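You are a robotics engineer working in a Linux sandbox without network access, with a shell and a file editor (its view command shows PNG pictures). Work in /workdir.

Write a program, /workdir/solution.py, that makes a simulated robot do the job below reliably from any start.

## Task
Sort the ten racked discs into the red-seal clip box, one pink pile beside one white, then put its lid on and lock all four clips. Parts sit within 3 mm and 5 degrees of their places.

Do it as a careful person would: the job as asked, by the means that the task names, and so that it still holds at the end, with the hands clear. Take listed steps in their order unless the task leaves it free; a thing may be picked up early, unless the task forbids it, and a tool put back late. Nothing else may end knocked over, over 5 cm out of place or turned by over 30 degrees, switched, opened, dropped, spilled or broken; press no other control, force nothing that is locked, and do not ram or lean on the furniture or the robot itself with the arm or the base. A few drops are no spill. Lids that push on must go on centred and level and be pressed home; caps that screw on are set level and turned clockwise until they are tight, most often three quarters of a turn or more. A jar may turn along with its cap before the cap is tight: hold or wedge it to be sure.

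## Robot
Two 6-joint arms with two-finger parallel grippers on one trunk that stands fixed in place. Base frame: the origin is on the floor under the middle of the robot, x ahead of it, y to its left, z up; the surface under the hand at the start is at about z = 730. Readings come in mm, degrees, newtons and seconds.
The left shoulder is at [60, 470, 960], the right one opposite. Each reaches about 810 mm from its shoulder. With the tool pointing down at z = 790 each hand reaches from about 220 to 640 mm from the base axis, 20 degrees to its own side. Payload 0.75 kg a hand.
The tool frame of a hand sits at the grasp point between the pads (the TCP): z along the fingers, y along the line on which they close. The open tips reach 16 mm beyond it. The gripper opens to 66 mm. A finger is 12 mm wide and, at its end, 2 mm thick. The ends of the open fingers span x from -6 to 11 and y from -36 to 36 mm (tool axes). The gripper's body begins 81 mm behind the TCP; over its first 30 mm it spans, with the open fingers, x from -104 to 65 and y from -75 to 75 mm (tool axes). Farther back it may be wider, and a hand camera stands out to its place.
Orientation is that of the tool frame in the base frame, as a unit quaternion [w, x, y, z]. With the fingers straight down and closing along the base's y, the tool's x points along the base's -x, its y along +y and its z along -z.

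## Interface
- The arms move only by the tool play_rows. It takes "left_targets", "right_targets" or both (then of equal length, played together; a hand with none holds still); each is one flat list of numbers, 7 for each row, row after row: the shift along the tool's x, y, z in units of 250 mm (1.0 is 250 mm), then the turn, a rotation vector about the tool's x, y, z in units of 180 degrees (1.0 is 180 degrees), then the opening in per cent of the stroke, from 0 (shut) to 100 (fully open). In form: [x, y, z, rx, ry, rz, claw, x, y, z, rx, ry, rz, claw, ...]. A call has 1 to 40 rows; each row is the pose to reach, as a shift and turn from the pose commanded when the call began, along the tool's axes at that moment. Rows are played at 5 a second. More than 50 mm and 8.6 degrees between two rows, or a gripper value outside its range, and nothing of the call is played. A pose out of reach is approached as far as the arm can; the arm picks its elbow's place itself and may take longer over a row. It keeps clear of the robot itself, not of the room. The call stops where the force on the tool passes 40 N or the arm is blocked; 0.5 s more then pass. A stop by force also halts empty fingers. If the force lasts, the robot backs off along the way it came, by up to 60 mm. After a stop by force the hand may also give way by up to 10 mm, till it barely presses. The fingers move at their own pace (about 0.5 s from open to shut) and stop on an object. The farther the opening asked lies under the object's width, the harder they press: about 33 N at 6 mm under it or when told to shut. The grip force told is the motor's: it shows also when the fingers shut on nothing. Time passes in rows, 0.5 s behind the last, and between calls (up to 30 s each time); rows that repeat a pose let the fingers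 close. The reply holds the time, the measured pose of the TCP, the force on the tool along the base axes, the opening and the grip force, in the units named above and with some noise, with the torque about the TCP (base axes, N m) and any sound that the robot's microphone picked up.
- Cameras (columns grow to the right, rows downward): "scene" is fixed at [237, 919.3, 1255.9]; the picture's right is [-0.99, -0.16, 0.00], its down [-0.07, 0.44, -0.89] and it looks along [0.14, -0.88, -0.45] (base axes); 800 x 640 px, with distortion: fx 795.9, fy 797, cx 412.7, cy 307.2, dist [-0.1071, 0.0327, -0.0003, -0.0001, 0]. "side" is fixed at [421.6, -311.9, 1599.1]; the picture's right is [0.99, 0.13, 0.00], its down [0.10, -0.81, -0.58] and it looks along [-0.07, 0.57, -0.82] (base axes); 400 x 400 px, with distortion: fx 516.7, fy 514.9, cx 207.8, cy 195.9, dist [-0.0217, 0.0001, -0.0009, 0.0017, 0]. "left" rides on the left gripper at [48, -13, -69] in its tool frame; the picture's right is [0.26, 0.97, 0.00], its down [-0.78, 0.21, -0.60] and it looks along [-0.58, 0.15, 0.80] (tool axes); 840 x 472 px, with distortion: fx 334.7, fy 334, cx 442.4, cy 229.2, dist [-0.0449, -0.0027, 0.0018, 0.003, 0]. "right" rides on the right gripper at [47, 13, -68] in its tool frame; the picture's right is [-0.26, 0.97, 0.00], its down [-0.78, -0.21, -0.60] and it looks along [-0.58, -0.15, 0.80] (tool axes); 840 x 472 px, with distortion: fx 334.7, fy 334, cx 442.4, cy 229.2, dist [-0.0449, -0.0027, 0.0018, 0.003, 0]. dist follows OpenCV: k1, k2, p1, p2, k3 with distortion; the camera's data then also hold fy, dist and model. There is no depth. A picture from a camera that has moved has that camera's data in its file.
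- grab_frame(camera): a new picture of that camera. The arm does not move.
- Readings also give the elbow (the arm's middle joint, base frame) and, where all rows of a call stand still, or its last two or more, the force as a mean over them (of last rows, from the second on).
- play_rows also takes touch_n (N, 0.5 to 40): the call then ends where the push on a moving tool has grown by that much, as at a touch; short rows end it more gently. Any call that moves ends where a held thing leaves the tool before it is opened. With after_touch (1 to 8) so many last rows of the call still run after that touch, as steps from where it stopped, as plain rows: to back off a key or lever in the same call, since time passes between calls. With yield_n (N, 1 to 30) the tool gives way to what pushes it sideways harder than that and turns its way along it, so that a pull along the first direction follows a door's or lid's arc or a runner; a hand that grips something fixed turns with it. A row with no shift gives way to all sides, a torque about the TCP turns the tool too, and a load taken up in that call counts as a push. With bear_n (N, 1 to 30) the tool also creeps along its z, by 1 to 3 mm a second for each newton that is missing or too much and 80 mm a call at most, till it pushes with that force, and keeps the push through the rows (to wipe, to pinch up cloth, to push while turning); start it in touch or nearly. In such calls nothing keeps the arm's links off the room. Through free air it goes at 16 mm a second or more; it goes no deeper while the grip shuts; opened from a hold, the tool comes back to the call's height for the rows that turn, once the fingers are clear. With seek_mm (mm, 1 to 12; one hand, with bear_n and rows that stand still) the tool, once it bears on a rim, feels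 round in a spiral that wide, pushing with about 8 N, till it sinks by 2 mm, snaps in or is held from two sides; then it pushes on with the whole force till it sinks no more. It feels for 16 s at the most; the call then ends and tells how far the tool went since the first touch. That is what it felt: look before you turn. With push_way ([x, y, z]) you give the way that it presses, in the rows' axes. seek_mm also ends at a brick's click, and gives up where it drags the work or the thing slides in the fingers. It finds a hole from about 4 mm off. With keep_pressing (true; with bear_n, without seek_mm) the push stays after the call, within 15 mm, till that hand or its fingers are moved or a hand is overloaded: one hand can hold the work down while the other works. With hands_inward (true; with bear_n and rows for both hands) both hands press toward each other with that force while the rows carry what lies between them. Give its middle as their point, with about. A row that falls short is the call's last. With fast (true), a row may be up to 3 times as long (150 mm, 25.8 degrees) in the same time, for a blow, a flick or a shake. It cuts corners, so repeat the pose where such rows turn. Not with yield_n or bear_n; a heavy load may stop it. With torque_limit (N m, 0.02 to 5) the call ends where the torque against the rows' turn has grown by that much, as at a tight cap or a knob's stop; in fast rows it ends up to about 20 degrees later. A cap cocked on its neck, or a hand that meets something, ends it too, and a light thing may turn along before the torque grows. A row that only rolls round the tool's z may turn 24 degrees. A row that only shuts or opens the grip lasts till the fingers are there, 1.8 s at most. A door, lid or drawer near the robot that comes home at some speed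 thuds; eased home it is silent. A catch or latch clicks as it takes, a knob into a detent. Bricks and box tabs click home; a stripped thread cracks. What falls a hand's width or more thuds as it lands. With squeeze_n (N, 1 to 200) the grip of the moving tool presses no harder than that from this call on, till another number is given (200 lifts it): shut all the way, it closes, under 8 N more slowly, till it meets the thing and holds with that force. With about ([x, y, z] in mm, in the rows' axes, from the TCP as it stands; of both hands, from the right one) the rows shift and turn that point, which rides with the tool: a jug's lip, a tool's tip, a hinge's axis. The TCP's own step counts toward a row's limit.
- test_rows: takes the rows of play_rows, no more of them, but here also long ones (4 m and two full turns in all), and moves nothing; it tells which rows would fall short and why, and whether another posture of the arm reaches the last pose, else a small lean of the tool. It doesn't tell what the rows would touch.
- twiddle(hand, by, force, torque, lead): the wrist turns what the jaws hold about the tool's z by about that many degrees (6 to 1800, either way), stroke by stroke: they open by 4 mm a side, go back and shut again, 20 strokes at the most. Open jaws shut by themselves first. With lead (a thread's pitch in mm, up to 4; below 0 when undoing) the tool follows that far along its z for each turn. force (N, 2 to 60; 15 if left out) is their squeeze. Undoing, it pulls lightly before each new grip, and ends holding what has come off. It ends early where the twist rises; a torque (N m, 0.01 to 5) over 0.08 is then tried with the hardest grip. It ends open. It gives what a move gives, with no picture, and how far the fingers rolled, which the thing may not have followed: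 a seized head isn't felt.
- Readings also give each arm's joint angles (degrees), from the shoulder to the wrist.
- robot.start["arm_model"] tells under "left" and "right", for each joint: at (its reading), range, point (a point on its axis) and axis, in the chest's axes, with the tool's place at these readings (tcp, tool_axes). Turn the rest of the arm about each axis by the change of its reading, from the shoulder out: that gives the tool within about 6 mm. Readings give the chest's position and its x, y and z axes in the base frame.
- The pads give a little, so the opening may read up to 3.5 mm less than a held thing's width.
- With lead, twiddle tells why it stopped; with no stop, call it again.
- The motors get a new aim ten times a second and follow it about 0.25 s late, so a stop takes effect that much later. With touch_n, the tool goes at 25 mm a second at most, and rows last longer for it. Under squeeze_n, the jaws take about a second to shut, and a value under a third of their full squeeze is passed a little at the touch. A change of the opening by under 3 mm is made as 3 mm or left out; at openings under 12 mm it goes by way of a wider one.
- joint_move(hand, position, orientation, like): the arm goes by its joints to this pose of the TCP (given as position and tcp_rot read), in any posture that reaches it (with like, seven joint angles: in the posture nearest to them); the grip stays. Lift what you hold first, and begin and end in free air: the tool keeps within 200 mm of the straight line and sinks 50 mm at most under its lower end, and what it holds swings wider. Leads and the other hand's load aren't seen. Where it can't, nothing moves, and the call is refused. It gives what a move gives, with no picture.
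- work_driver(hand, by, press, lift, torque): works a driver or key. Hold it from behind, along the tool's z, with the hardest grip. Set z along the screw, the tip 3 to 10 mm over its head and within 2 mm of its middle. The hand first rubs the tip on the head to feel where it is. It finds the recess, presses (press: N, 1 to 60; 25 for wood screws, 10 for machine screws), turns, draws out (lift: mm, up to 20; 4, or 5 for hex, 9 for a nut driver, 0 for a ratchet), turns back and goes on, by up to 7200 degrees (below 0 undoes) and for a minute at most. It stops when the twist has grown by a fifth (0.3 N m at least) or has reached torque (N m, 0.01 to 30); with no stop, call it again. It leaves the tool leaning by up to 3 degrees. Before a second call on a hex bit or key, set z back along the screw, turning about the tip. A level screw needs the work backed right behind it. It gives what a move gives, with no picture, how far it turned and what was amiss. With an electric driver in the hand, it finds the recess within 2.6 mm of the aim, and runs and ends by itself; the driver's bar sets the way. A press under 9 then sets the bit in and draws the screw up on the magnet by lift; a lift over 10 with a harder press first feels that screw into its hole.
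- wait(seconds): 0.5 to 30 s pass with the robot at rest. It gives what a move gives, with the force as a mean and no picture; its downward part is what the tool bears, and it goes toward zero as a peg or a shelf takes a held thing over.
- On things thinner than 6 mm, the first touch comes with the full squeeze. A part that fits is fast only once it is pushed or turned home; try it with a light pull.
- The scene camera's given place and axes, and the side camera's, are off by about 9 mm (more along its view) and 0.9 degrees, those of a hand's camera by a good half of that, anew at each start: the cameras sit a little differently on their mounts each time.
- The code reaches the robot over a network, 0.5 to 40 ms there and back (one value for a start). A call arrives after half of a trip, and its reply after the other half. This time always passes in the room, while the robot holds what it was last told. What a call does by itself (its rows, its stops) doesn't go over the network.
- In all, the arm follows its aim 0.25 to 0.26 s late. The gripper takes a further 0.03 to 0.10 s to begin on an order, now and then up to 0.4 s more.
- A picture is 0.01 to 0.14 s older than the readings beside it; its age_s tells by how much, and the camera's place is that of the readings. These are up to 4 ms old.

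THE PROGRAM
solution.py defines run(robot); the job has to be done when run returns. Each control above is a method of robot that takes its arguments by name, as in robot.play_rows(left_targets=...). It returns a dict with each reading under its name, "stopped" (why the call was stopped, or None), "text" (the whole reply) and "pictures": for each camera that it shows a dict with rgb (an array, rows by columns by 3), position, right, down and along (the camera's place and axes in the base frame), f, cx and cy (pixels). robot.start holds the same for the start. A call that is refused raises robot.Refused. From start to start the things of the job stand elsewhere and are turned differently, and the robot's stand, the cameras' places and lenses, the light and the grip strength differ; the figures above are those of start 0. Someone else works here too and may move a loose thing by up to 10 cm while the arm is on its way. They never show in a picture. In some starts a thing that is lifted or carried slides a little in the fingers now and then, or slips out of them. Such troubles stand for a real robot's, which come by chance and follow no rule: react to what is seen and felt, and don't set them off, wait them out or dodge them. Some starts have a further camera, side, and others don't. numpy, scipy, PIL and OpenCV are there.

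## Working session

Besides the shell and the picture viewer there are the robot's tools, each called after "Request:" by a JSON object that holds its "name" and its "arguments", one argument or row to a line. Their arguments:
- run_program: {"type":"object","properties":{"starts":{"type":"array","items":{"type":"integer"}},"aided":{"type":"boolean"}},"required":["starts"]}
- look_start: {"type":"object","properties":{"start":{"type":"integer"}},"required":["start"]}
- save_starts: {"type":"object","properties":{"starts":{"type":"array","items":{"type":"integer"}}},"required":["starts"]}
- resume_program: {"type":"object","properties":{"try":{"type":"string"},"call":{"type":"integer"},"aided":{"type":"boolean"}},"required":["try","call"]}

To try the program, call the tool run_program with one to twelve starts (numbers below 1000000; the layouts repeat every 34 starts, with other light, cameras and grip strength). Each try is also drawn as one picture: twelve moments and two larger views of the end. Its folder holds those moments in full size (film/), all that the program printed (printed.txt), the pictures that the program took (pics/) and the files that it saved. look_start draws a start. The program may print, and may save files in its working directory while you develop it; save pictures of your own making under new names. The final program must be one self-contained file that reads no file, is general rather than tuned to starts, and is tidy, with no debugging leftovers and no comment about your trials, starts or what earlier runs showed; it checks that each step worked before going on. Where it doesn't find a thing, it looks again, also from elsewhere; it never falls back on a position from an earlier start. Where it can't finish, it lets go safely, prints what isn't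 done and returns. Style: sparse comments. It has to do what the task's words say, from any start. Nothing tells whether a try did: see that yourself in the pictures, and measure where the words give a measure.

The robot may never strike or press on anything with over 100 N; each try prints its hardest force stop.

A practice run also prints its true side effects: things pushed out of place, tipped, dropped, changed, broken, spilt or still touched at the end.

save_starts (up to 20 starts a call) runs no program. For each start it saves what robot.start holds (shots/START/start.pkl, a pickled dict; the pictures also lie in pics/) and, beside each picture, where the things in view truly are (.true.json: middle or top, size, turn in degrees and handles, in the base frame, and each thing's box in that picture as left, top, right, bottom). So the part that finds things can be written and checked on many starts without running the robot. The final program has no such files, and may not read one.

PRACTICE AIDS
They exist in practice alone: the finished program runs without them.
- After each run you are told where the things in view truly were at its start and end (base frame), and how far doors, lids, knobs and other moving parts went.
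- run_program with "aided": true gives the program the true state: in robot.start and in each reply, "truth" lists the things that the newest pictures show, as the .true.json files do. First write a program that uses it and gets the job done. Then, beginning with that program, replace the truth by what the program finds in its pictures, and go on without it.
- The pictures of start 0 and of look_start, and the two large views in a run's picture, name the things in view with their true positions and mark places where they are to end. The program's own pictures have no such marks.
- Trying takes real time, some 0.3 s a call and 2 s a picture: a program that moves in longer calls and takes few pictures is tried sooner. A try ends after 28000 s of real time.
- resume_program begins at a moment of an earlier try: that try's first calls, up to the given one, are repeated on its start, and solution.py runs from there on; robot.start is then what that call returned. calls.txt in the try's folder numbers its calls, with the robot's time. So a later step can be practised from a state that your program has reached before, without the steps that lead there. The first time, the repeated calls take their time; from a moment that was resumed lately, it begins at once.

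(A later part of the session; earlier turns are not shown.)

```bash
cd /workdir; cat dev/src/20_arm.py dev/src/30_world.py
```

```text
# -------------------------------------------------------------------- arms

UPPER, FORE, HAND, KINK = np.hypot(300, 60), 300.0, 200.0, np.degrees(np.arctan2(60, 300))
STROKE = 66.0
JOINT_LOW = np.array([-170, -95, 22, -165, 14, -166])
JOINT_HIGH = np.array([170, 72 + KINK, 160, 165, 118, 166])
JOINT_MIDDLE = np.array([0, 30, 90, 0, 60, 0])
STIFFNESS = np.array([67, 250, 230, 30, 50, 8.0])
# Errors of the readings: joint offsets, joint gains, a shift of the tool, and a rest that varies with posture.
REST_DOUBT = np.array([0.07, 0.06, 0.07, 0.14, 0.14, 0.14])
ARM_DOUBT = np.r_[1.8, 1.2, 1.5, 3.5, 4.0, 3.0, [0.7] * 6, 0.7, 0.7, 3.0, REST_DOUBT]


def about(axis, angle):
    c, s = np.cos(np.radians(angle)), np.sin(np.radians(angle))
    return np.array([[c, 0, s], [0, 1, 0], [-s, 0, c]] if axis == "y" else [[c, -s, 0], [s, c, 0], [0, 0, 1]])


class Arm:
    """Kinematics of one arm, and what is known of how it differs from its readings."""

    def __init__(self, side, start):
        self.side = side
        self.shoulder = np.add(start["chest position"], start["arm_model"][side]["point"][1])
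        self.read(start)
        self.command = self.joints.copy()
        self.asked = self.opening
        self.given_mount = inv(self.forward(self.joints)) @ View(side, start["pictures"][side]).given
        self.error = np.zeros(len(ARM_DOUBT))
        self.trim = np.zeros((2, 6))
        self.in_step = False
        self.whim = 0.0

    def read(self, reply):
        w, x, y, z = reply[self.side + "_tcp_rot"]
        T = pose(Rotation.from_quat([x, y, z, w]).as_matrix(), reply[self.side + "_position"])
        self.joints = self.inverse(T)
        self.opening = reply[self.side + "_gripper_width"]
        self.force = np.array(reply[self.side + "_wrist_force"])

    def elbow(self, q):
        return self.shoulder + about("z", q[0]) @ about("y", q[1])[:, 2] * UPPER

    def forward(self, q):
        R = about("z", q[0]) @ about("y", q[1] + q[2])
        wrist = self.elbow(q) + R[:, 2] * FORE
        R = R @ about("z", q[3]) @ about("y", q[4]) @ about("z", q[5])
        return pose(R, wrist + R[:, 2] * HAND)

    def inverse(self, T):
        """Joint angles with the elbow up; out of reach, those of the stretched arm."""
        w = T[:3, 3] - T[:3, 2] * HAND - self.shoulder
        waist, out = np.degrees(np.arctan2(w[1], w[0])), np.hypot(w[0], w[1])
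        bend = np.arccos(np.clip((w @ w - UPPER ** 2 - FORE ** 2) / (2 * UPPER * FORE), -1, 1))
        lean = np.arctan2(out, w[2]) - np.arctan2(FORE * np.sin(bend), UPPER + FORE * np.cos(bend))
        M = (about("z", waist) @ about("y", np.degrees(lean + bend))).T @ T[:3, :3]
        return np.r_[waist, np.degrees([lean, bend, np.arctan2(M[1, 2], M[0, 2]),
                                        np.arccos(np.clip(M[2, 2], -1, 1)), np.arctan2(M[2, 1], -M[2, 0])])]

    def true_joints(self, q, error):
        return q + error[:6] + error[6:12] * np.radians(q - JOINT_MIDDLE) + error[15:]

    def true_pose(self, q):
        return self.forward(self.true_joints(q, self.error)) @ shift(*self.error[12:15])

    @property
    def pose(self):
        return self.true_pose(self.joints)

    def locate(self, change):
        """The tool's true pose with a change to the errors, and how it varies with them."""
        error = self.error + change
        q, end = self.true_joints(self.joints, error), shift(*error[12:15])
        T = self.forward(q) @ end
        J = np.array([untwist(inv(T) @ self.forward(q + 0.01 * e) @ end) / 0.01 for e in np.eye(6)]).T
        return T, np.c_[J, J * np.radians(self.joints - JOINT_MIDDLE), np.eye(6, 3), J]

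    def aim(self, T):
        """The readings at which the tool truly has pose T."""
        q = wanted = self.inverse(T @ shift(*-self.error[12:15]))
        for _ in range(2):
            q = q + wanted - self.true_joints(q, self.error)
        return q

    def reaches(self, q):
        return bool((q > JOINT_LOW).all() and (q < JOINT_HIGH).all())

    def bearing(self, T, force):
        """The command at which the fingertips, held up at pose T, press with this force."""
        q = self.aim(T)
        at = apply(self.forward(q), TIP)
        J = np.array([apply(self.forward(q + 0.01 * e), TIP) - at for e in np.eye(6)]) / np.radians(10)
        return q - self.lags(q).mean(0) + np.degrees(J @ force / STIFFNESS)

    def lags(self, q):
        """How far each joint rests from its command after turning forward, and after turning back."""
        def energy(q):
            T = self.forward(q)
            return 1.2 * self.elbow(q)[2] + 0.5 * apply(T, (0, 0, -HAND))[2] + 0.9 * apply(T, (-8, 0, -110))[2]

        rest = energy(q)
        load = np.array([rest - energy(q + 0.01 * e) for e in np.eye(6)]) / np.radians(0.01) / 300
        middle = np.array([0, 0.22, 0.16, 0, -0.05, 0]) + load * (0, 0.31, 0.21, 2.6, 1.5, 0)
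        play = np.array([0.17, 0.4, 0.5, 0.25, 0.27, 0.2]) + load * (0, 0.13, 0, 0, 0, 0)
        return np.array([middle - play, middle + play]) + self.trim

    def commands(self, path):
        """Commands that lead the sticky joints along a path of readings."""
        q, command, out = self.joints.copy(), self.command.copy(), []
        for i, goal in enumerate(path):
            if i % 4 == 0 or i == len(path) - 1:
                lags = self.lags(goal)
            moves = abs(goal - q) > 0.03
            command = np.where(moves, goal - np.where(goal > q, lags[0], lags[1]), command)
            q = np.where(moves, goal, q)
            out.append(command)
        return out

    def rows(self, commands, openings):
        home = inv(self.forward(self.command))
        rows = []
        for q, opening in zip(commands, openings):
            step = untwist(home @ self.forward(q))
            rows += [*step[:3] / 250, *step[3:] / 180, np.clip(100 * opening / STROKE, 0, 100)]
        return [float(v) for v in rows]


# ------------------------------------------------------------------- world

RESTING = np.array([1, 1, 0.01, 0.01, 0.01, 0.6])
SLIDING = {"disc": np.array([1.2, 0.2, 6, 0.3, 0, 0.3]), "lid": np.array([4, 4, 4, 4, 4, 3])}
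FACE = np.vstack([circle(r, n) for r, n in ((8, 5), (16, 10), (23, 14), (29, 18))])


class Thing:
    """Something whose pose is tracked, relative to the base, to a tool or to another thing."""

    def __init__(self, kind):
        self.kind = kind
        self.parent = self.local = None
        self.height = TABLE + (LID_ON_BLOCK if kind == "lid" else 0)
        self.share, self.count, self.visible = 0.0, 0, 0
        self.tracked = True

    @property
    def pose(self):
        return self.local if self.parent is None else self.parent.pose @ self.local


class Disc:
    """One of the ten discs, with the colour seen on it so far."""

    def __init__(self, rack, slot):
        self.rack, self.seat = rack, shift(0, slot, DISC_IN_RACK)
        self.red = self.weight = 0.0

    @property
    def colour(self):
        return "pink" if self.red > 0.1 * self.weight else "white"


class World:
    """A Kalman filter over the arms' errors, the cameras and the things."""

    def __init__(self, arms):
        self.arms = arms
        self.racks = [Thing("rack"), Thing("rack")]
        self.box, self.lid = Thing("box"), Thing("lid")
        self.disc = Thing("disc")
        self.piles = {"pink": Thing("disc"), "white": Thing("disc")}
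        self.things = [*self.racks, self.box, self.lid, self.disc, *self.piles.values()]
        self.cameras = {name: Thing("camera") for name in (*SIDES, "scene", "side")}
        self.racked = [Disc(rack, slot) for rack in self.racks for slot in SLOTS]
        self.current = None
        self.block_pose = None
        self.wall = 530.0
        self.block, first = {}, 0
        for key in [*arms.values(), *self.cameras.values(), *self.things]:
            self.block[key] = slice(first, first + (len(ARM_DOUBT) if isinstance(key, Arm) else 6))
            first = self.block[key].stop
        self.cover = np.zeros((first, first))
        for side, arm in arms.items():
            self.doubt(arm, ARM_DOUBT)
            self.place(self.cameras[side], arm.given_mount, np.zeros(6), arm)

    def doubt(self, key, sigma):
        self.cover[self.block[key], self.block[key]] += np.diag(np.square(sigma))

    def place(self, thing, local, sigma=np.zeros(6), parent=None):
        thing.local, thing.parent = local, parent
        self.cover[self.block[thing]] = self.cover[:, self.block[thing]] = 0
        self.doubt(thing, sigma)

    def travelled(self, arm, angles):
        """The part of a joint's error that varies with posture is forgotten as the joint turns."""
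        keep = np.exp(-abs(angles) / 25)
        fade = np.ones(len(self.cover))
        fade[self.block[arm]][15:] = keep
        self.cover *= np.outer(fade, fade)
        self.doubt(arm, np.r_[np.zeros(15), REST_DOUBT * np.sqrt(1 - keep ** 2)])
        arm.error[15:] *= keep

    def frame(self, key, state, known):
        """The pose of a tool or thing at this state, and its change with the state."""
        if key not in known:
            block, slope = self.block[key], np.zeros((6, len(state)))
            if isinstance(key, Arm):
                T, slope[:, block] = key.locate(state[block])
            else:
                T, slope[:, block] = key.local @ twist(state[block]), np.eye(6)
                if key.parent is not None:
                    above, moves = self.frame(key.parent, state, known)
                    T, slope = above @ T, slope + adjoint(T) @ moves
            known[key] = T, slope
        return known[key]

    def predict(self, view):
        camera = self.cameras[view.name]
        if camera.local is None:
            self.place(camera, view.given, (6, 6, 12, 0.7, 0.7, 0.7))
        view.pose = camera.pose

    def standing(self):
        """The discs outside the box whose places are known, with their poses."""
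        found = [(d, d.rack.pose @ d.seat) for d in self.racked
                 if d.rack.local is not None and d is not self.current]
        return found + [(self.current, self.disc.pose)] if self.current else found

    def drop_disc(self):
        self.current = self.disc.parent = self.disc.local = None

    def hidden(self, eye, P, thing=None):
        hidden = np.zeros(len(P), bool)
        for _, T in self.standing():
            hidden |= behind_disc(T, eye, P)
        if isinstance(self.lid.parent, Arm) and thing is not self.lid:
            hidden |= behind_lid(self.lid.pose, eye, P)
        return hidden

    def outline(self, view, thing):
        T, eye = thing.pose, view.pose[:3, 3]
        edges = OUTLINES[thing.kind](apply(inv(T), eye))
        P = apply(T, edges.points)
        hidden = self.hidden(eye, P, thing)
        if thing.parent in self.racks:
            hidden |= P[:, 2] < TABLE + RACK[2] + 3
        return edges.only(~hidden)

    def fit(self, view, things, guess=True):
        """Fits the state to a picture, and notes for each thing how well it agrees."""
        outlines = {thing: self.outline(view, thing) for thing in things}
        outlines = {thing: edges for thing, edges in outlines.items() if len(edges.points)}
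        for thing in things:
            thing.share, thing.count, thing.visible = 0.0, 0, 0

        # Each outline may also be a little off in this picture alone.
        n = len(self.cover)
        slack = [0.15 + 0.001 * norm(thing.pose[:3, 3] - view.pose[:3, 3]) for thing in outlines]
        prior = block_diag(self.cover, np.diag(np.square(np.outer(slack, (1, 1, 2, 0.7, 0.7, 0.5)).ravel())))

        def matches(state, reach):
            known, pairs = {}, []
            camera, slope = self.frame(self.cameras[view.name], state, known)
            for i, (thing, edges) in enumerate(outlines.items()):
                own = slice(n + 6 * i, n + 6 * i + 6)
                T, moves = self.frame(thing, state, known)
                match = Match(view, edges, inv(camera) @ T @ twist(state[own]), reach)
                J = match.by_camera @ slope + match.by_thing @ moves
                J[:, own] = match.by_thing
                pairs.append((match, J))
            return pairs

        zero = np.zeros(len(prior))
        if not outlines:
            return zero, self.cover
        state, spread = gamble(matches, prior, zero) if guess else (zero, 9)
        tries = [settle(matches, prior, state, spread)]
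        for _ in range(3 if spread > 10 else 0):
            if agreement(tries[-1][2])[0] > 0.85:
                break
            again = gamble(matches, prior, tries[-1][0] * RNG.integers(2))[0]
            tries.append(settle(matches, prior, again, spread))
        state, cover, pairs = max(tries, key=lambda t: agreement(t[2])[1])
        for thing, (match, _) in zip(outlines, pairs):
            thing.count, thing.visible = int(match.good.sum()), int(match.visible.sum())
            thing.share = thing.count / max(thing.visible, 1)
            # A thing that has slid along one of its sides still fits that side.
            for side in () if thing.kind == "disc" else (match.lengthwise, ~match.lengthwise):
                if (match.visible & side).sum() >= 10:
                    thing.share = min(thing.share, 1.4 * match.good[match.visible & side].mean())
        return state[:n], cover[:n, :n]

    def update(self, view, things=None):
        """Takes in a picture. Things that do not lie on its edges are left out; returns the others."""
        things = [t for t in things or self.things if t.local is not None and t.tracked]
        for thing in things:
            if thing.parent is None:
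                self.doubt(thing, 0.12 * RESTING)
        while things:
            state, cover = self.fit(view, things)
            bad = [t for t in things if t.share < 0.55 and t.count]
            if not bad:
                self.accept(state, cover)
                break
            things.remove(min(bad, key=lambda t: t.share))
        self.predict(view)
        seen = [t for t in things if t.count >= (10 if t.kind == "disc" else 16)]
        self.read_colours(view, seen)
        return seen

    def accept(self, state, cover):
        self.cover = (cover + cover.T) / 2
        for key, block in self.block.items():
            if isinstance(key, Arm):
                key.error += state[block]
            elif key.local is not None:
                key.local = key.local @ twist(state[block])

    def read_colours(self, view, seen):
        eye, red = view.pose[:3, 3], view.channels["red"]
        grey = np.median(red[::4, ::4])
        for disc, T in self.standing():
            if (self.disc if disc is self.current else disc.rack) not in seen:
                continue
            P = apply(T, FACE)
            uv = view.pixels(P)
            keep = view.shows(uv) & ~self.hidden(eye, P) & (P[:, 2] > TABLE + RACK[2] + 6)
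            distance = norm(eye - T[:3, 3])
            width = 2 * DISC_R * view.focal[0] * abs((eye - T[:3, 3]) @ T[:3, 1]) / distance ** 2
            if keep.sum() >= 6 and width > 9:
                weight = keep.mean() * min(width, 40)
                disc.red += weight * np.clip(np.median(sample(red, uv[keep])) - grey, -0.05, 0.25)
                disc.weight += weight

    def follow_slide(self, view, thing):
        """Seeks a held thing that may have slid in the fingers. Returns whether it was found."""
        before = self.cover.copy()
        self.doubt(thing, SLIDING[thing.kind])
        state, cover = self.fit(view, [thing])
        found = thing.share > 0.78 and thing.count >= 15
        self.cover = before
        if found:
            self.accept(state, cover)
        return found

    def find(self, view, thing, near=None):
        """Looks for a thing all over the table, or near a pose. Returns whether it was found."""
        before, best = (thing.local, self.cover.copy(), thing.count, thing.visible), None
        for T in candidates(view, thing, near):
            if near is not None and T[:, 0] @ near[:, 0] < 0:
                T = T @ spin(0, 0, 180)
            if any(overlap(thing.kind, T, t) for t in self.things[:4] if t is not thing):
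                continue
            self.place(thing, T, (60, 60, 0.3, 0.1, 0.1, 20))
            state, cover = self.fit(view, [thing], guess=False)
            enough = thing.share > 0.7 and thing.count >= (52 if thing.kind == "rack" else 66)
            if enough and (best is None or thing.count * thing.share > best[0]):
                best = (thing.count * thing.share, T, state, cover, thing.count, thing.visible)
        if best is None:
            thing.local, self.cover, thing.count, thing.visible = before
            return False
        _, thing.local, state, cover, thing.count, thing.visible = best
        self.accept(state, cover)
        self.predict(view)
        return True


def overlap(kind, T, other):
    """Whether a thing at T would lie well inside another."""
    if other.local is None or other.parent is not None or not other.tracked:
        return False
    size = {"rack": RACK[:2], "box": BOX[:2], "lid": LID}
    inner = grid((-0.7, -0.35, 0, 0.35, 0.7), (-0.7, 0, 0.7), (0,)) * (*size[kind], 1)
    return bool((abs(apply(inv(other.pose) @ T, inner)[:, :2]) < size[other.kind] - 5).all(1).any())


def candidates(view, thing, near=None, count=6):
    """The poses at which the thing's rectangle best fits the picture as laid out on the table."""
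    cell = 2.0
    middle, half = ((430, 110), 235) if near is None else (near[:2, 3], 125)
    axis = (np.arange(2 * half + 1) - half) * cell
    gx, gy = np.meshgrid(axis, axis)
    channel, heights, size = {"rack": ("wood", (0, RACK[2]), RACK[:2]), "box": ("light", (57.5,), (77, 49.5)),
                              "lid": ("red", (0,), (76.6, 49.3))}[thing.kind]
    layers = []
    for z in heights:
        uv = view.pixels(np.stack([gx + middle[0], gy + middle[1], 0 * gx + thing.height + z], -1))
        layer = cv2.GaussianBlur(sample(view.channels[channel], uv), (0, 0), 0.7)
        layers.append(np.where(view.shows(uv), layer / view.floor[channel], np.nan).astype(np.float32))
    peaks = []
    for yaw in range(0, 180, 3):
        R = about("z", yaw)[:2, :2]
        warp = np.c_[R, half - R @ (half, half)]
        maps = [cv2.warpAffine(m, warp, m.shape, flags=cv2.INTER_LINEAR | cv2.WARP_INVERSE_MAP,
                               borderValue=np.nan) for m in layers]
        eye = R.T @ (view.pose[:2, 3] - middle)
        score = 0
        for k, sign in itertools.product((0, 1), (1, -1)):
            if thing.kind == "rack":
                low, high = (np.roll(m, 2 * sign, 1 - k) - np.roll(m, -2 * sign, 1 - k) for m in maps)
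                edge = np.where((eye[k] - (gx, gy)[k]) * sign > 0, low, high) / 6
            else:
                edge = (maps[0] - np.maximum(np.roll(maps[0], 3, 1 - k), np.roll(maps[0], -3, 1 - k))) / 2
            edge = np.nan_to_num(np.clip(edge, -0.3, 1))
            length = int(2 * (size[1 - k] - 8) / cell) | 1
            line = cv2.blur(edge, (1, length) if k == 0 else (length, 1))
            line = cv2.dilate(line, np.ones((1, 3) if k == 0 else (3, 1)))
            score = score + np.roll(line, -sign * round(size[k] / cell), 1 - k)
        for _ in range(3):
            row, col = np.unravel_index(score.argmax(), score.shape)
            peaks.append((score[row, col], *(R @ (axis[col], axis[row]) + middle), yaw))
            score[max(row - 12, 0):row + 13, max(col - 12, 0):col + 13] = -9
    kept = []
    for _, x, y, yaw in sorted(peaks, reverse=True):
        again = any(np.hypot(x - a, y - b) < 20 and abs((yaw - c + 90) % 180 - 90) < 20 for a, b, c in kept)
        if 180 < x < 720 and not again and len(kept) < count:
            kept.append((x, y, yaw))
    return [level(x, y, thing.height, yaw) for x, y, yaw in kept]


def table_edge(views, lid):
    """Where the dark table meets the light wall behind the lid, or None."""
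    xs, ys, slopes = np.arange(-30, 240, 2.0), np.arange(-380, 381, 8.0), np.arange(-0.05, 0.051, 0.01)
    score = np.zeros((len(slopes), len(xs) - 4))
    for view, (i, slope) in itertools.product(views, enumerate(slopes)):
        P = grid(xs, ys, (0,))
        P += (*lid[:2, 3], TABLE) + slope * P[:, 1:2] * X
        uv = view.pixels(P).reshape(len(xs), -1, 2)
        clear = view.shows(uv) & ~behind_lid(lid, view.pose[:3, 3], P).reshape(len(xs), -1)
        light = sample(view.channels["light"], uv)
        score[i] += (np.clip(light[4:] - light[:-4], -0.3, 0.3) * clear[4:] * clear[:-4]).sum(1)
    score = np.where(xs[2:-2] > 45, score, 0)
    return lid[0, 3] + xs[2 + score.max(0).argmax()] if score.max() > 4 else None


def flap_haze(view, lid, k):
    """How much lighter than the table it is where flap k would stand out; None if the picture cannot tell."""
    F = lid @ spin(0, 0, 90 * k) @ shift(HINGE[k % 2], 0, 1)
    eye = apply(inv(F), view.pose[:3, 3])
    P = grid((7, 10, 13, 26, 29, 32), np.linspace(-0.7, 0.7, 11) * FLAP_HALF[k % 2], (0,))
    uv = view.pixels(apply(F, P)).reshape(6, 11, 2)
    light, wood = (sample(view.channels[name], uv) for name in ("light", "wood"))
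    usable = view.shows(uv).all(0) & (np.ptp(wood, axis=0) < 0.1) & (np.ptp(light[3:], axis=0) < 0.15)
    if eye[0] > 0.15 * eye[2] or usable.sum() < 5:
        return None
    return np.median((light[:3].min(0) - light[3:].mean(0))[usable])
```

```bash
cd /workdir; cat dev/src/40_plan.py dev/src/50_robot.py
```

```text
# ---------------------------------------------------------------- planning

class Solid:
    """A convex part that rides with the tool, and the extra room it should be given."""

    def __init__(self, points, room):
        hull = ConvexHull(points)
        self.points, self.room = hull.points[hull.vertices], room
        self.planes = np.unique(hull.equations.round(4), axis=0)

    def distance(self, P):
        return (P @ self.planes[:, :3].T + self.planes[:, 3]).max(1).min()


FINGER = [Solid(FINGER_HULLS[0], 0), Solid(np.vstack([FINGER_HULLS[1], grid((-28, 24), (2, 30), (-81,))]), 1)]
PALM = [Solid(grid((-22, 22), (-75, 75), (-111, -81)), 6),
        Solid(grid((-38, 38), (-36, 36), (-235, -111)), 6),
        Solid(np.vstack([grid((-125, -90), (-23, 23), (-150, -93)), grid((-20,), (-23, 23), (-150, -110))]), 6),
        Solid(grid((20, 68), (-30, 30), (-100, -62)), 4)]
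LID_SHAPE = np.vstack([grid((-1, 1), (-1, 1), (-7.5, 3)) * (*half, 1) for half in
                       (LID, (HINGE[0] + FLAP_LENGTH, FLAP_HALF[0]), (FLAP_HALF[1], HINGE[1] + FLAP_LENGTH))])
DISC_SHAPE = np.vstack([circle(DISC_R, 12) + Y, circle(DISC_R, 12) - Y])


def border(hx, hy, z, step):
    xs, ys = (np.linspace(-h, h, int(2 * h / step) + 2) for h in (hx, hy))
    return np.vstack([grid(xs, (-hy, hy), (z,)), grid((-hx, hx), ys, (z,))])


CLOUDS = {"rack": np.vstack([border(RACK[0] - d, RACK[1], RACK[2], 9) for d in (0, 20)]),
          "box": np.vstack([border(79, 51.5, 60, 5), border(74.4, 46.9, 60, 4), border(73.8, 46.3, 42, 9)]),
          "lid": np.vstack([border(*LID, 3, 7), border(HINGE[0] + FLAP_LENGTH, FLAP_HALF[0] - 8, 3, 9),
                            border(FLAP_HALF[1] - 10, HINGE[1] + FLAP_LENGTH, 3, 9)]),
          "block": border(*BLOCK, 7),
          "disc": np.vstack([circle(DISC_R, 40), circle(22, 14)])}


class Room:
    """What a hand must keep clear of, as the world stands now."""

    def __init__(self, world, skip=(), held=None):
        clouds = [grid((BENCH_EDGE,), np.arange(-500, 600, 10), (BENCH_TOP,))]
        clouds += [apply(t.pose, CLOUDS[t.kind]) for t in world.things[:4]
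                   if t.local is not None and not isinstance(t.parent, Arm) and t not in skip]
        clouds += [apply(T, CLOUDS["disc"]) for disc, T in world.standing()
                   if disc is not world.current or not isinstance(world.disc.parent, Arm)]
        if world.block_pose is not None:
            clouds.append(apply(world.block_pose, CLOUDS["block"]))
        self.points, self.wall = np.vstack(clouds), world.wall
        self.load = []
        if held is not None:
            self.load = [Solid(apply(held.local, LID_SHAPE if held.kind == "lid" else DISC_SHAPE), 0)]

    def clearance(self, T, opening):
        P = apply(inv(T), self.points)
        P = np.vstack([P[norm(P - (0, 0, -60), axis=1) < 230], (0, 0, 999)])
        least = np.inf
        for solids, sign, out in ((PALM + self.load, 1, 0), (FINGER, 1, opening / 2), (FINGER, -1, opening / 2)):
            mirror = np.array([1, sign, 1])
            for solid in solids:
                x, _, z = apply(T, (solid.points + out * Y) * mirror).T
                fixed = min((z - TABLE).min(), self.wall - x.max() - 3, np.maximum(x - BENCH_EDGE, z - BENCH_TOP).min())
                least = min(least, min(fixed, solid.distance(P * mirror - out * Y)) - solid.room)
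        return least


def strain(arm, q):
    """How awkward a posture is, and how far it lies from the present one."""
    near_limit = np.maximum(14 - np.minimum(q - JOINT_LOW, JOINT_HIGH - q), 0).sum()
    return 0.5 * near_limit + 0.02 * abs(q[3]) + 0.01 * abs(q[5]) + 0.008 * abs(q - arm.joints).sum()


def choose(arm, room, options, opening, need=2.0, ample=10.0):
    """The best of (cost, poses, plan) options that the arm reaches with room to spare: (cost, plan) or None."""
    ranked = []
    for cost, poses, plan in options:
        postures = []
        for T in poses:
            postures.append(arm.aim(T))
            if not arm.reaches(postures[-1]):
                break
        else:
            if abs(np.diff(postures, axis=0)).max(initial=0) < 60:
                cost += max(strain(arm, q) for q in postures) + arm.whim * RNG.random()
                ranked.append((cost, poses, plan))
    best = None
    for cost, poses, plan in sorted(ranked, key=lambda option: option[0]):
        if best and cost >= best[0]:
            break
        clearance = np.inf
        for T, width in zip(poses, np.broadcast_to(opening, len(poses))):
            clearance = min(clearance, room.clearance(T, width))
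            if clearance < need:
                break
        cost += 10 * max(ample - clearance, 0) / (ample - need)
        if clearance >= need and (best is None or cost < best[0]):
            best = cost, plan
    return best


def joint_path(arm, a, b, step=36.0):
    middle = arm.forward((a + b) / 2)
    length, angle = np.add(gap(arm.forward(a), middle), gap(middle, arm.forward(b)))
    n = int(max(2, np.ceil(length / step), np.ceil(angle / 6.5), np.ceil(abs(b - a).max() / 9)))
    return [a + (b - a) * i / n for i in range(1, n + 1)]


def raised(arm, q, height):
    T = arm.forward(q)
    inward = unit((arm.shoulder - T[:3, 3]) * (1, 1, 0))
    return np.clip(arm.inverse(shift(*height * (Z + 0.4 * inward)) @ T), JOINT_LOW, JOINT_HIGH)


def route(arm, room, goal, opening):
    """A path of readings to the goal, as low and direct as leaves room on the way."""
    start = arm.joints
    ends = [room.clearance(arm.true_pose(q), opening) for q in (start, goal)]
    best = None
    for first, last in ((0, 0), (40, 0), (0, 40), (40, 40), (90, 40), (40, 90), (90, 90), (150, 150), (230, 230)):
        stations = [start] + [raised(arm, q, h) for q, h in ((start, first), (goal, last)) if h] + [goal]
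        path = [q for a, b in zip(stations, stations[1:]) for q in joint_path(arm, a, b)]
        spare = min(room.clearance(arm.true_pose(q), opening)
                    - min(24, ends[0] - 2 + 2 * (i + 1), ends[1] - 2 + 2 * (len(path) - 1 - i))
                    for i, q in enumerate(path))
        if spare >= 0:
            return path
        if best is None or spare > best[0]:
            best = spare, path
    if best[0] < -14:
        raise Trouble("no clear way for the arm")
    return best[1]


def sighting(R, mount, target, distance, aside):
    """The tool's pose, turned by R, at which its camera sees the target clear of the fingers."""
    return pose(R, target - R @ (mount[:3, 3] * (1, 0, 1) + distance * unit(np.array([-0.36, aside, 1]))))


# ------------------------------------------------------- moving and looking

class Body:
    """Moves the arms and takes pictures, keeping the world estimate up to date."""

    def __init__(self, robot):
        self.robot = robot
        self.arms = {side: Arm(side, robot.start) for side in SIDES}
        self.world = World(self.arms)
        self.fixed = [name for name in ("scene", "side") if name in robot.start["pictures"]]
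        self.parked = set()
        self.clicks = 0

    def take(self, reply):
        self.clicks += reply["text"].count("click")
        for arm in self.arms.values():
            before = arm.joints
            arm.read(reply)
            self.world.travelled(arm, arm.joints - before)

    def send(self, arm, commands, openings, pressing=False, **options):
        """Plays joint commands; raises Trouble if the arm was stopped or fell short."""
        self.parked.discard(arm)
        reply = self.robot.play_rows(**{arm.side + "_targets": arm.rows(commands, openings)}, **options)
        self.take(reply)
        arm.command, arm.asked = commands[-1], openings[-1]
        resting = arm.joints - arm.lags(arm.joints).mean(0)
        length, angle = gap(arm.forward(resting), arm.forward(arm.command))
        if reply["stopped"] or (not pressing and (length > 22 or angle > 7)):
            arm.command, arm.in_step = arm.joints if reply["stopped"] else resting, False
            raise Trouble(f"the {arm.side} arm did not get there ({reply['stopped'] or 'it fell short'})")

    def push(self, arm, commands, openings):
        """Plays commands that lie beyond what the tool touches."""
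        rows = [(q, opening) for a, b, opening in zip([arm.command, *commands], commands, openings)
                for q in dense(arm, [a, b])]
        self.send(arm, *zip(*rows), pressing=True)

    def resync(self, arm):
        """In free air, gives an absolute command, so that later rows start from a known pose."""
        command = arm.joints - arm.lags(arm.joints).mean(0)
        T = arm.forward(command)
        x, y, z, w = Rotation.from_matrix(T[:3, :3]).as_quat().tolist()
        try:
            self.take(self.robot.joint_move(hand=arm.side, position=T[:3, 3].tolist(), orientation=[w, x, y, z]))
        except self.robot.Refused:
            return
        arm.command, arm.in_step = command, True

    def follow(self, arm, path, opening=None, rest=1):
        """Leads an arm along a path of readings."""
        commands = arm.commands(path)
        commands = dense(arm, [arm.command] + commands) + commands[-1:] * rest
        for i in range(0, len(commands), 40):
            part = commands[i:i + 40]
            self.send(arm, part, [arm.asked if opening is None else opening] * len(part))

    def straight(self, arm, *goals, step=12.0, **options):
        """Moves the tool straight through true poses, step mm a row."""
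        path = []
        for start, goal in zip((arm.pose, *goals), goals):
            length, angle = gap(start, goal)
            n = int(max(1, np.ceil(length / step), np.ceil(angle / min(6, step / 2))))
            path += [arm.aim(blend(start, goal, i / n)) for i in range(1, n + 1)]
        if any(abs(b - a).max() > 35 or b[2] < 5 for a, b in zip([arm.joints] + path, path)):
            raise Trouble("a straight move is out of the arm's reach")
        self.follow(arm, path, **options)

    def nudge(self, arm, goal, within=0.6, tries=3):
        """Brings the tool to a true pose nearby, in free air, learning the joints' lag on the way."""
        for _ in range(tries):
            before, wanted = arm.joints, arm.aim(goal)
            if norm(apply(arm.pose, TIP) - apply(goal, TIP)) < within and gap(arm.pose, goal)[1] < min(within, 0.6):
                return
            self.straight(arm, goal, step=6, rest=2)
            miss = np.clip(arm.joints - wanted, -0.6, 0.6) * (abs(wanted - before) > 0.03)
            share = np.where(wanted > before, [[0.8], [0.2]], [[0.2], [0.8]])
            arm.trim = np.clip(arm.trim + share * miss, -1.2, 1.2)

    def grip(self, arm, opening, rows=3):
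        self.send(arm, [arm.command] * rows, [opening] * rows)

    def held(self, arm):
        return next((t for t in (self.world.disc, self.world.lid) if t.parent is arm), None)

    def room(self, arm, skip=()):
        return Room(self.world, skip, self.held(arm))

    def travel(self, arm, goal, opening=None):
        """Takes the tool to a true pose round whatever is in the way, the other arm parked."""
        for other in self.arms.values():
            if other is not arm:
                self.park(other)
        self.go(arm, goal, opening)

    def go(self, arm, goal, opening=None):
        if not arm.in_step:
            self.resync(arm)
        wide = max(arm.opening, opening or 0)
        path = route(arm, self.room(arm), arm.aim(goal), wide)
        last = path[-1] - path[-2]
        self.follow(arm, path[:-1] + [path[-1] - share * last for share in (0.4, 0.12, 0)], opening, rest=2)

    def park(self, arm):
        if arm not in self.parked:
            self.go(arm, shift(250, arm.shoulder[1], 1080) @ DOWN)
            self.parked.add(arm)

    def picture(self, name):
        view = View(name, self.robot.grab_frame(camera=name)["pictures"][name])
        self.world.predict(view)
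        for arm in self.arms.values():
            to_camera = inv(view.pose) @ arm.pose
            for hull, sign in itertools.product(FINGER_HULLS, (1, -1)):
                view.hide(apply(to_camera, (hull + arm.opening / 2 * Y) * (1, sign, 1)))
            if arm.side != name:
                for solid in PALM:
                    view.hide(apply(to_camera, solid.points))
                joints = (arm.shoulder - 100 * Z, arm.shoulder, arm.elbow(arm.joints), apply(arm.pose, -HAND * Z))
                for ends in zip(joints, joints[1:]):
                    view.hide(apply(inv(view.pose), np.vstack([end + grid(*[(-35, 35)] * 3) for end in ends])))
        return view


def dense(arm, commands):
    """Fills in commands so that no row is too long; the first is left out."""
    out = []
    for a, b in zip(commands, commands[1:]):
        length, angle = gap(arm.forward(a), arm.forward(b))
        n = int(max(1, np.ceil(length / 44), np.ceil(angle / 7.8)))
        out += [b] if n == 1 else dense(arm, [a + (b - a) * i / n for i in range(n + 1)])
    return out
```

```bash
cd /workdir; sed -n 1,300p dev/src/60_job.py
```

```text
# ------------------------------------------------------------------- grips

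BITE = 11.0
PICKING, LOWERING, PINCHING = 20.0, 28.0, 26.0
FLAP_ARC = ((12, -12), (9.5, -14), (7, -15.5), (5, -16.5), (3, -17.5), (1, -18))
CLIP_TRIES = 4
SURVEY = (("left", 430, 230), ("left", 440, 60), ("left", 360, 20), ("left", 360, 200),
          ("right", 430, -70), ("right", 400, 50))
PILE_END = {"pink": 0, "white": 180}


def up(height):
    return shift(0, 0, height)


def disc_grip(D, flip, lean):
    return D @ spin(0, 0, flip) @ spin(0, lean, 0) @ up(DISC_R - BITE) @ DOWN @ shift(*-TIP)


def leaning(pile, way, tilt):
    """The frame at the top of a disc that stands on the pile's edge, by the end wall if way is 0.

    Its z runs down the disc, and its y out of the upper face.
    """
    return pile @ spin(0, 0, way) @ shift(DISC_R - 0.8, 0, 0) @ spin(0, -tilt, 0) @ up(2 * DISC_R) @ spin(0, 0, -90) @ DOWN


def disc_release(pile, height, way, tilt, flip):
    return (pile @ shift(-0.15 * height, 0, height + 1.5) @ inv(pile)
            @ leaning(pile, way, tilt) @ up(DISC_R) @ spin(0, 0, flip))


def letting_down(pile, slope, way, tilt, flip):
    """The tool's pose, opened to LOWERING, at which the disc's top rests on the lower finger at this slope."""
    top = pose(leaning(pile, way, tilt)[:3, :3], leaning(pile, way, 90 - slope)[:3, 3])
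    return top @ shift(0, LOWERING / 2, 8) @ spin(0, 0, flip) @ shift(*-TIP)


def lid_grip(end, side, flip, lean):
    """A pinch across a corner of the lid's ridge, in the lid's frame, with the outer finger the lower."""
    corner = level(72.8 * end, 45.3 * side, 4.8 * abs(np.sin(np.radians(lean))) - 2.0, np.degrees(np.arctan2(side, end)))
    return corner @ spin(0, 7, 0) @ spin(0, 0, flip) @ DOWN @ spin(0, lean, 0) @ shift(*-TIP)


def hooked(corner, height, pull):
    """The lid over its seat, with the held corner at this height and the opposite one bearing on the rim."""
    far, rise = -np.r_[corner * (LID - 7), 0], (height + 4) / 2
    tilt = np.degrees([-rise / (2 * far[1]), rise / (2 * far[0]), 0])
    return shift(*far + (*pull * corner, -4)) @ spin(*tilt) @ shift(*-far)


def straddle(k, outer, inner, along, flip, lean):
    """The tool's pose in the lid's frame, and its opening, with one tip on the lid and one on flap k.

    The tips' places are measured outward from the flap's hinge.
    """
    out, down = outer[0] - inner, -2 - outer[1]
    middle = shift(HINGE[k % 2] + inner + out / 2, along, -2 - down / 2)
    roll = spin(0, np.degrees(np.arctan2(down, out)), 0) @ up(4.8 * abs(np.sin(np.radians(lean))))
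    tool = spin(0, 0, flip) @ DOWN @ spin(0, lean, 0) @ shift(*-TIP)
    return spin(0, 0, 90 * k) @ middle @ roll @ tool, np.hypot(out, down)


# --------------------------------------------------------------------- job

class Job(Body):
    """The job as a series of steps, each chosen from the state that the last one left."""

    def __init__(self, robot):
        super().__init__(robot)
        self.counts = {"pink": 0, "white": 0}
        self.open_clips = {k: 0 for k in range(4)}
        self.inspected = False
        self.lid_on = False
        self.lost = True
        self.last = self.arms["left"]

    def next_step(self):
        world = self.world
        if self.lost:
            return self.survey
        if isinstance(world.disc.parent, Arm):
            return self.lay_disc
        if world.racked:
            return self.pick_disc
        if isinstance(world.lid.parent, Arm):
            return self.lay_lid
        if not self.lid_on:
            return self.pick_lid
        if self.open_clips:
            return self.lock_clip if min(self.open_clips.values()) < CLIP_TRIES else None
        return None if self.inspected else self.inspect

    def progress(self):
        return sum(self.counts.values()) + self.lid_on - len(self.open_clips)

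    def work(self):
        for arm in self.arms.values():
            self.calibrate(arm)
        best, idle = self.progress(), 0
        while self.next_step() and idle < 14:
            try:
                self.next_step()()
            except Trouble as trouble:
                print("Trying again:", trouble)
                self.withdraw()
            idle = 0 if self.progress() > best else idle + 1
            best = max(best, self.progress())
            for arm in self.arms.values():
                arm.whim = 1.5 * max(idle - 2, 0)
        for arm in self.arms.values():
            self.park(arm)

    def withdraw(self):
        world = self.world
        for arm in self.arms.values():
            if arm.pose[2, 3] < 880:
                with contextlib.suppress(Trouble):
                    self.straight(arm, up(50) @ arm.pose, step=10)
        if not isinstance(world.disc.parent, Arm):
            world.drop_disc()

    # Finding things

    def calibrate(self, arm):
        """Finds how the hand's camera sits, from its own fingers against the wall."""
        best = 0, arm.given_mount
        for y, tilt in ((300, 35), (200, 45), (380, 25)):
            self.go(arm, shift(380, y * np.sign(arm.shoulder[1]), 1050) @ DOWN @ spin(0, -tilt, 0))
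            shots = []
            for opening in (22, 44, 66):
                self.grip(arm, opening, 4)
                shots.append((View(arm.side, self.robot.grab_frame(camera=arm.side)["pictures"][arm.side]), arm.opening))
            mount, share = fit_mount(shots, arm.given_mount)
            best = max(best, (share, mount), key=lambda fit: fit[0])
            if share > 0.78:
                break
        self.world.place(self.world.cameras[arm.side], best[1], parent=arm)

    def look(self, arm):
        """Takes a picture, and seeks what is no longer in its place. Returns the things seen."""
        world, view = self.world, self.picture(arm.side)
        held = self.held(arm)
        if held:
            world.doubt(held, 0.03 * SLIDING[held.kind])
        seen = world.update(view)
        if held and held not in seen and world.follow_slide(view, held):
            seen.append(held)
        for thing in (world.lid, *world.racks, world.box):
            if thing in seen or thing.parent is not None:
                continue
            if thing.local is None:
                found = (thing is world.lid or world.lid.local is not None) and world.find(view, thing)
            else:
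                found = (thing.visible >= 50 or self.lost) and world.find(view, thing, thing.pose)
            if found:
                seen.append(thing)
        self.view = view
        return seen

    def viewpoint(self, arm, target, distance, R, opening, tried=()):
        """A free pose, turned about as by R, from which the hand's camera looks down on the target."""
        world, options = self.world, []
        aside = -0.6 * np.sign(world.lid.local[1, 3]) if world.lid.parent is arm else 0
        for tilt, yaw in itertools.product(grid(*[(-30, -15, 0, 15, 30)] * 2, (0,)), range(0, 360, 30)):
            T = sighting(turn(tilt) @ turn(yaw * Z) @ R, world.cameras[arm.side].local, target, distance, aside)
            slant = np.degrees(np.arccos(np.clip(-T[2, 2], -1, 1)))
            cost = norm(tilt) / 10 + min(yaw, 360 - yaw) / 10 + max(slant - 15, 0) / 4
            options.append((cost + 15 * sum(gap(T, old)[1] < 45 for old in tried), [T], T))
        best = choose(arm, self.room(arm), options, max(arm.opening, opening or 0), need=8, ample=20)

    def survey(self):
        """Looks over the whole table with both hands."""
        world, views, seen = self.world, [], set()
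        wanted = {thing for thing in world.things[:4] if thing.parent is None}
        for distance, yaw in ((420, 0), (360, 30), (450, -30)):
            for side, x, y in SURVEY:
                arm = self.arms[side]
                opening = None if self.held(arm) else STROKE
                T = self.viewpoint(arm, (x, y, TABLE), distance, turn(yaw * Z) @ DOWN[:3, :3], opening)
                if T is not None:
                    self.travel(arm, T, opening)
                    now = self.look(arm)
                    seen.update(now)
                    views += [self.view] * (world.lid in now)
            if wanted <= seen:
                break
        else:
            raise Trouble("not everything was found on the table")
        self.lost = False
        if world.block_pose is None:
            world.block_pose = world.lid.pose @ up(-LID_ON_BLOCK)
            world.wall = table_edge(views, world.lid.pose) or world.lid.pose[0, 3] + 75

    def sight(self, arm, thing, R, opening=None):
        """Looks at a thing from above with the tool turned about as by R; if need be, from other places."""
        tried = []
        for distance in (220, 290, 360, 260):
            target = thing.pose[:3, 3] + (BOX[2] if thing is self.world.box else 0) * Z
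            T = self.viewpoint(arm, target, distance, R, opening, tried)
            if T is not None:
                tried.append(T)
                self.travel(arm, T, opening)
                seen = self.look(arm)
                if thing in seen and thing.count >= 35:
                    return seen
        self.lost = True
        raise Trouble(f"the {thing.kind} is not where it was")

    def arrive(self, arm, goal, thing, opening=None, signs=()):
        """Travels to goal(), over a thing, and makes sure that the thing is still there."""
        aimed = goal()
        self.travel(arm, aimed, opening)
        if not {thing, *signs} & set(self.look(arm)):
            self.sight(arm, thing, aimed[:3, :3])
            if gap(aimed, goal())[0] < 15:
                self.travel(arm, goal())
                self.look(arm)
        if gap(aimed, goal())[0] >= 15:
            raise Trouble(f"the {thing.kind} has moved")

    def approach(self, arm, goal, heights, wanted=()):
        """Comes down to goal(0) in stages, and corrects the aim from a picture at each."""
        for height in heights:
            self.straight(arm, goal(height), step=10)
            self.nudge(arm, goal(height), within=1.2, tries=2)
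            aimed, seen = goal(height), self.look(arm)
            if wanted and not set(wanted) & set(seen):
                raise Trouble(f"the {wanted[0].kind} was lost from sight")
            if gap(aimed, goal(height))[0] > 8:
                raise Trouble("the aim has shifted")
        self.nudge(arm, goal(heights[-1]))

    # Discs

    def pile_frame(self, colour):
        """The frame on top of a pile, with x toward its end of the box."""
        return spin(0, 0, PILE_END[colour]) @ shift(PILE_X, 0, BOX_FLOOR + DISC_PITCH * self.counts[colour])

    def plan_pick(self, arm, room, D):
        options = []
        for plan in itertools.product((0, 180), range(-70, 71, 10)):
            G = disc_grip(D, *plan)
            options.append((abs(plan[1]) / 15, [G, up(75) @ G], plan))
        return choose(arm, room, options, PICKING, need=3)

    def plan_lay(self, arm, colour, held):
        pile, options = self.world.box.pose @ self.pile_frame(colour), []
        for plan in itertools.product((0, -15, 15, -30, 30), range(0, 41, 8), (0, 180)):
            poses = [disc_release(pile, h, *plan) @ inv(held) for h in (75, 0)] + [letting_down(pile, 16, *plan)]
            options.append((abs(plan[0]) / 3 + abs(plan[1] - 26) / 6, poses, plan))
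        return choose(arm, Room(self.world), options, (2, 2, LOWERING), need=2, ample=7)

    def choose_disc(self):
        world, choices, room = self.world, [], Room(self.world)
        lays = {(arm, colour): self.plan_lay(arm, colour, shift(*TIP + (DISC_R - BITE) * Z))
                for arm in self.arms.values() for colour in self.counts}
        for arm, disc in itertools.product(self.arms.values(), world.racked):
            pick, lay = self.plan_pick(arm, room, disc.rack.pose @ disc.seat), lays[arm, disc.colour]
            if pick:
                choices.append((pick[0] + (lay[0] if lay else 30) + 4 * (arm is not self.last), arm, disc, pick[1]))
        if not choices:
            raise Trouble("no arm reaches a disc")
        return min(choices, key=lambda choice: choice[0])[1:]

    def take_disc(self, arm):
        self.grip(arm, 0, 4)
        centre = (inv(arm.pose) @ self.world.disc.pose)[:3, 3] * (1, 0, 1)
        self.world.place(self.world.disc, shift(*centre), (1.5, 0.4, 1.0, 0.6, 0.01, 0.6), arm)

    def pick_disc(self):
        world = self.world
        arm, disc, plan = self.choose_disc()
        self.last, world.current = arm, disc
        world.place(world.disc, disc.seat, (1.5, 1, 0.5, 1.5, 0.01, 0.8), disc.rack)

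        def goal(height=75):
            return up(height) @ disc_grip(world.disc.pose, *plan)

        self.arrive(arm, goal, disc.rack, PICKING, [world.disc])
        self.approach(arm, goal, (28, 0), [world.disc])
        self.take_disc(arm)
        world.racked.remove(disc)
        self.straight(arm, up(30) @ arm.pose, step=7, rest=0)
        self.straight(arm, up(45) @ arm.pose, step=20, rest=2)
        if world.disc not in self.look(arm) and arm.opening < 0.1:
            world.racked.append(disc)
            world.drop_disc()
            raise Trouble("the fingers came up empty")

    def hand_over(self, giver):
        """Passes the disc to the other hand, in the air between the two."""
        world, choices = self.world, []
        taker = next(arm for arm in self.arms.values() if arm is not giver)
        sign, room = np.sign(giver.shoulder[1]), Room(world)
        held = shift(*world.disc.local[:3, 3])
        for y, yaw in itertools.product((-40, 0, 40), (-15, 0, 15)):
```

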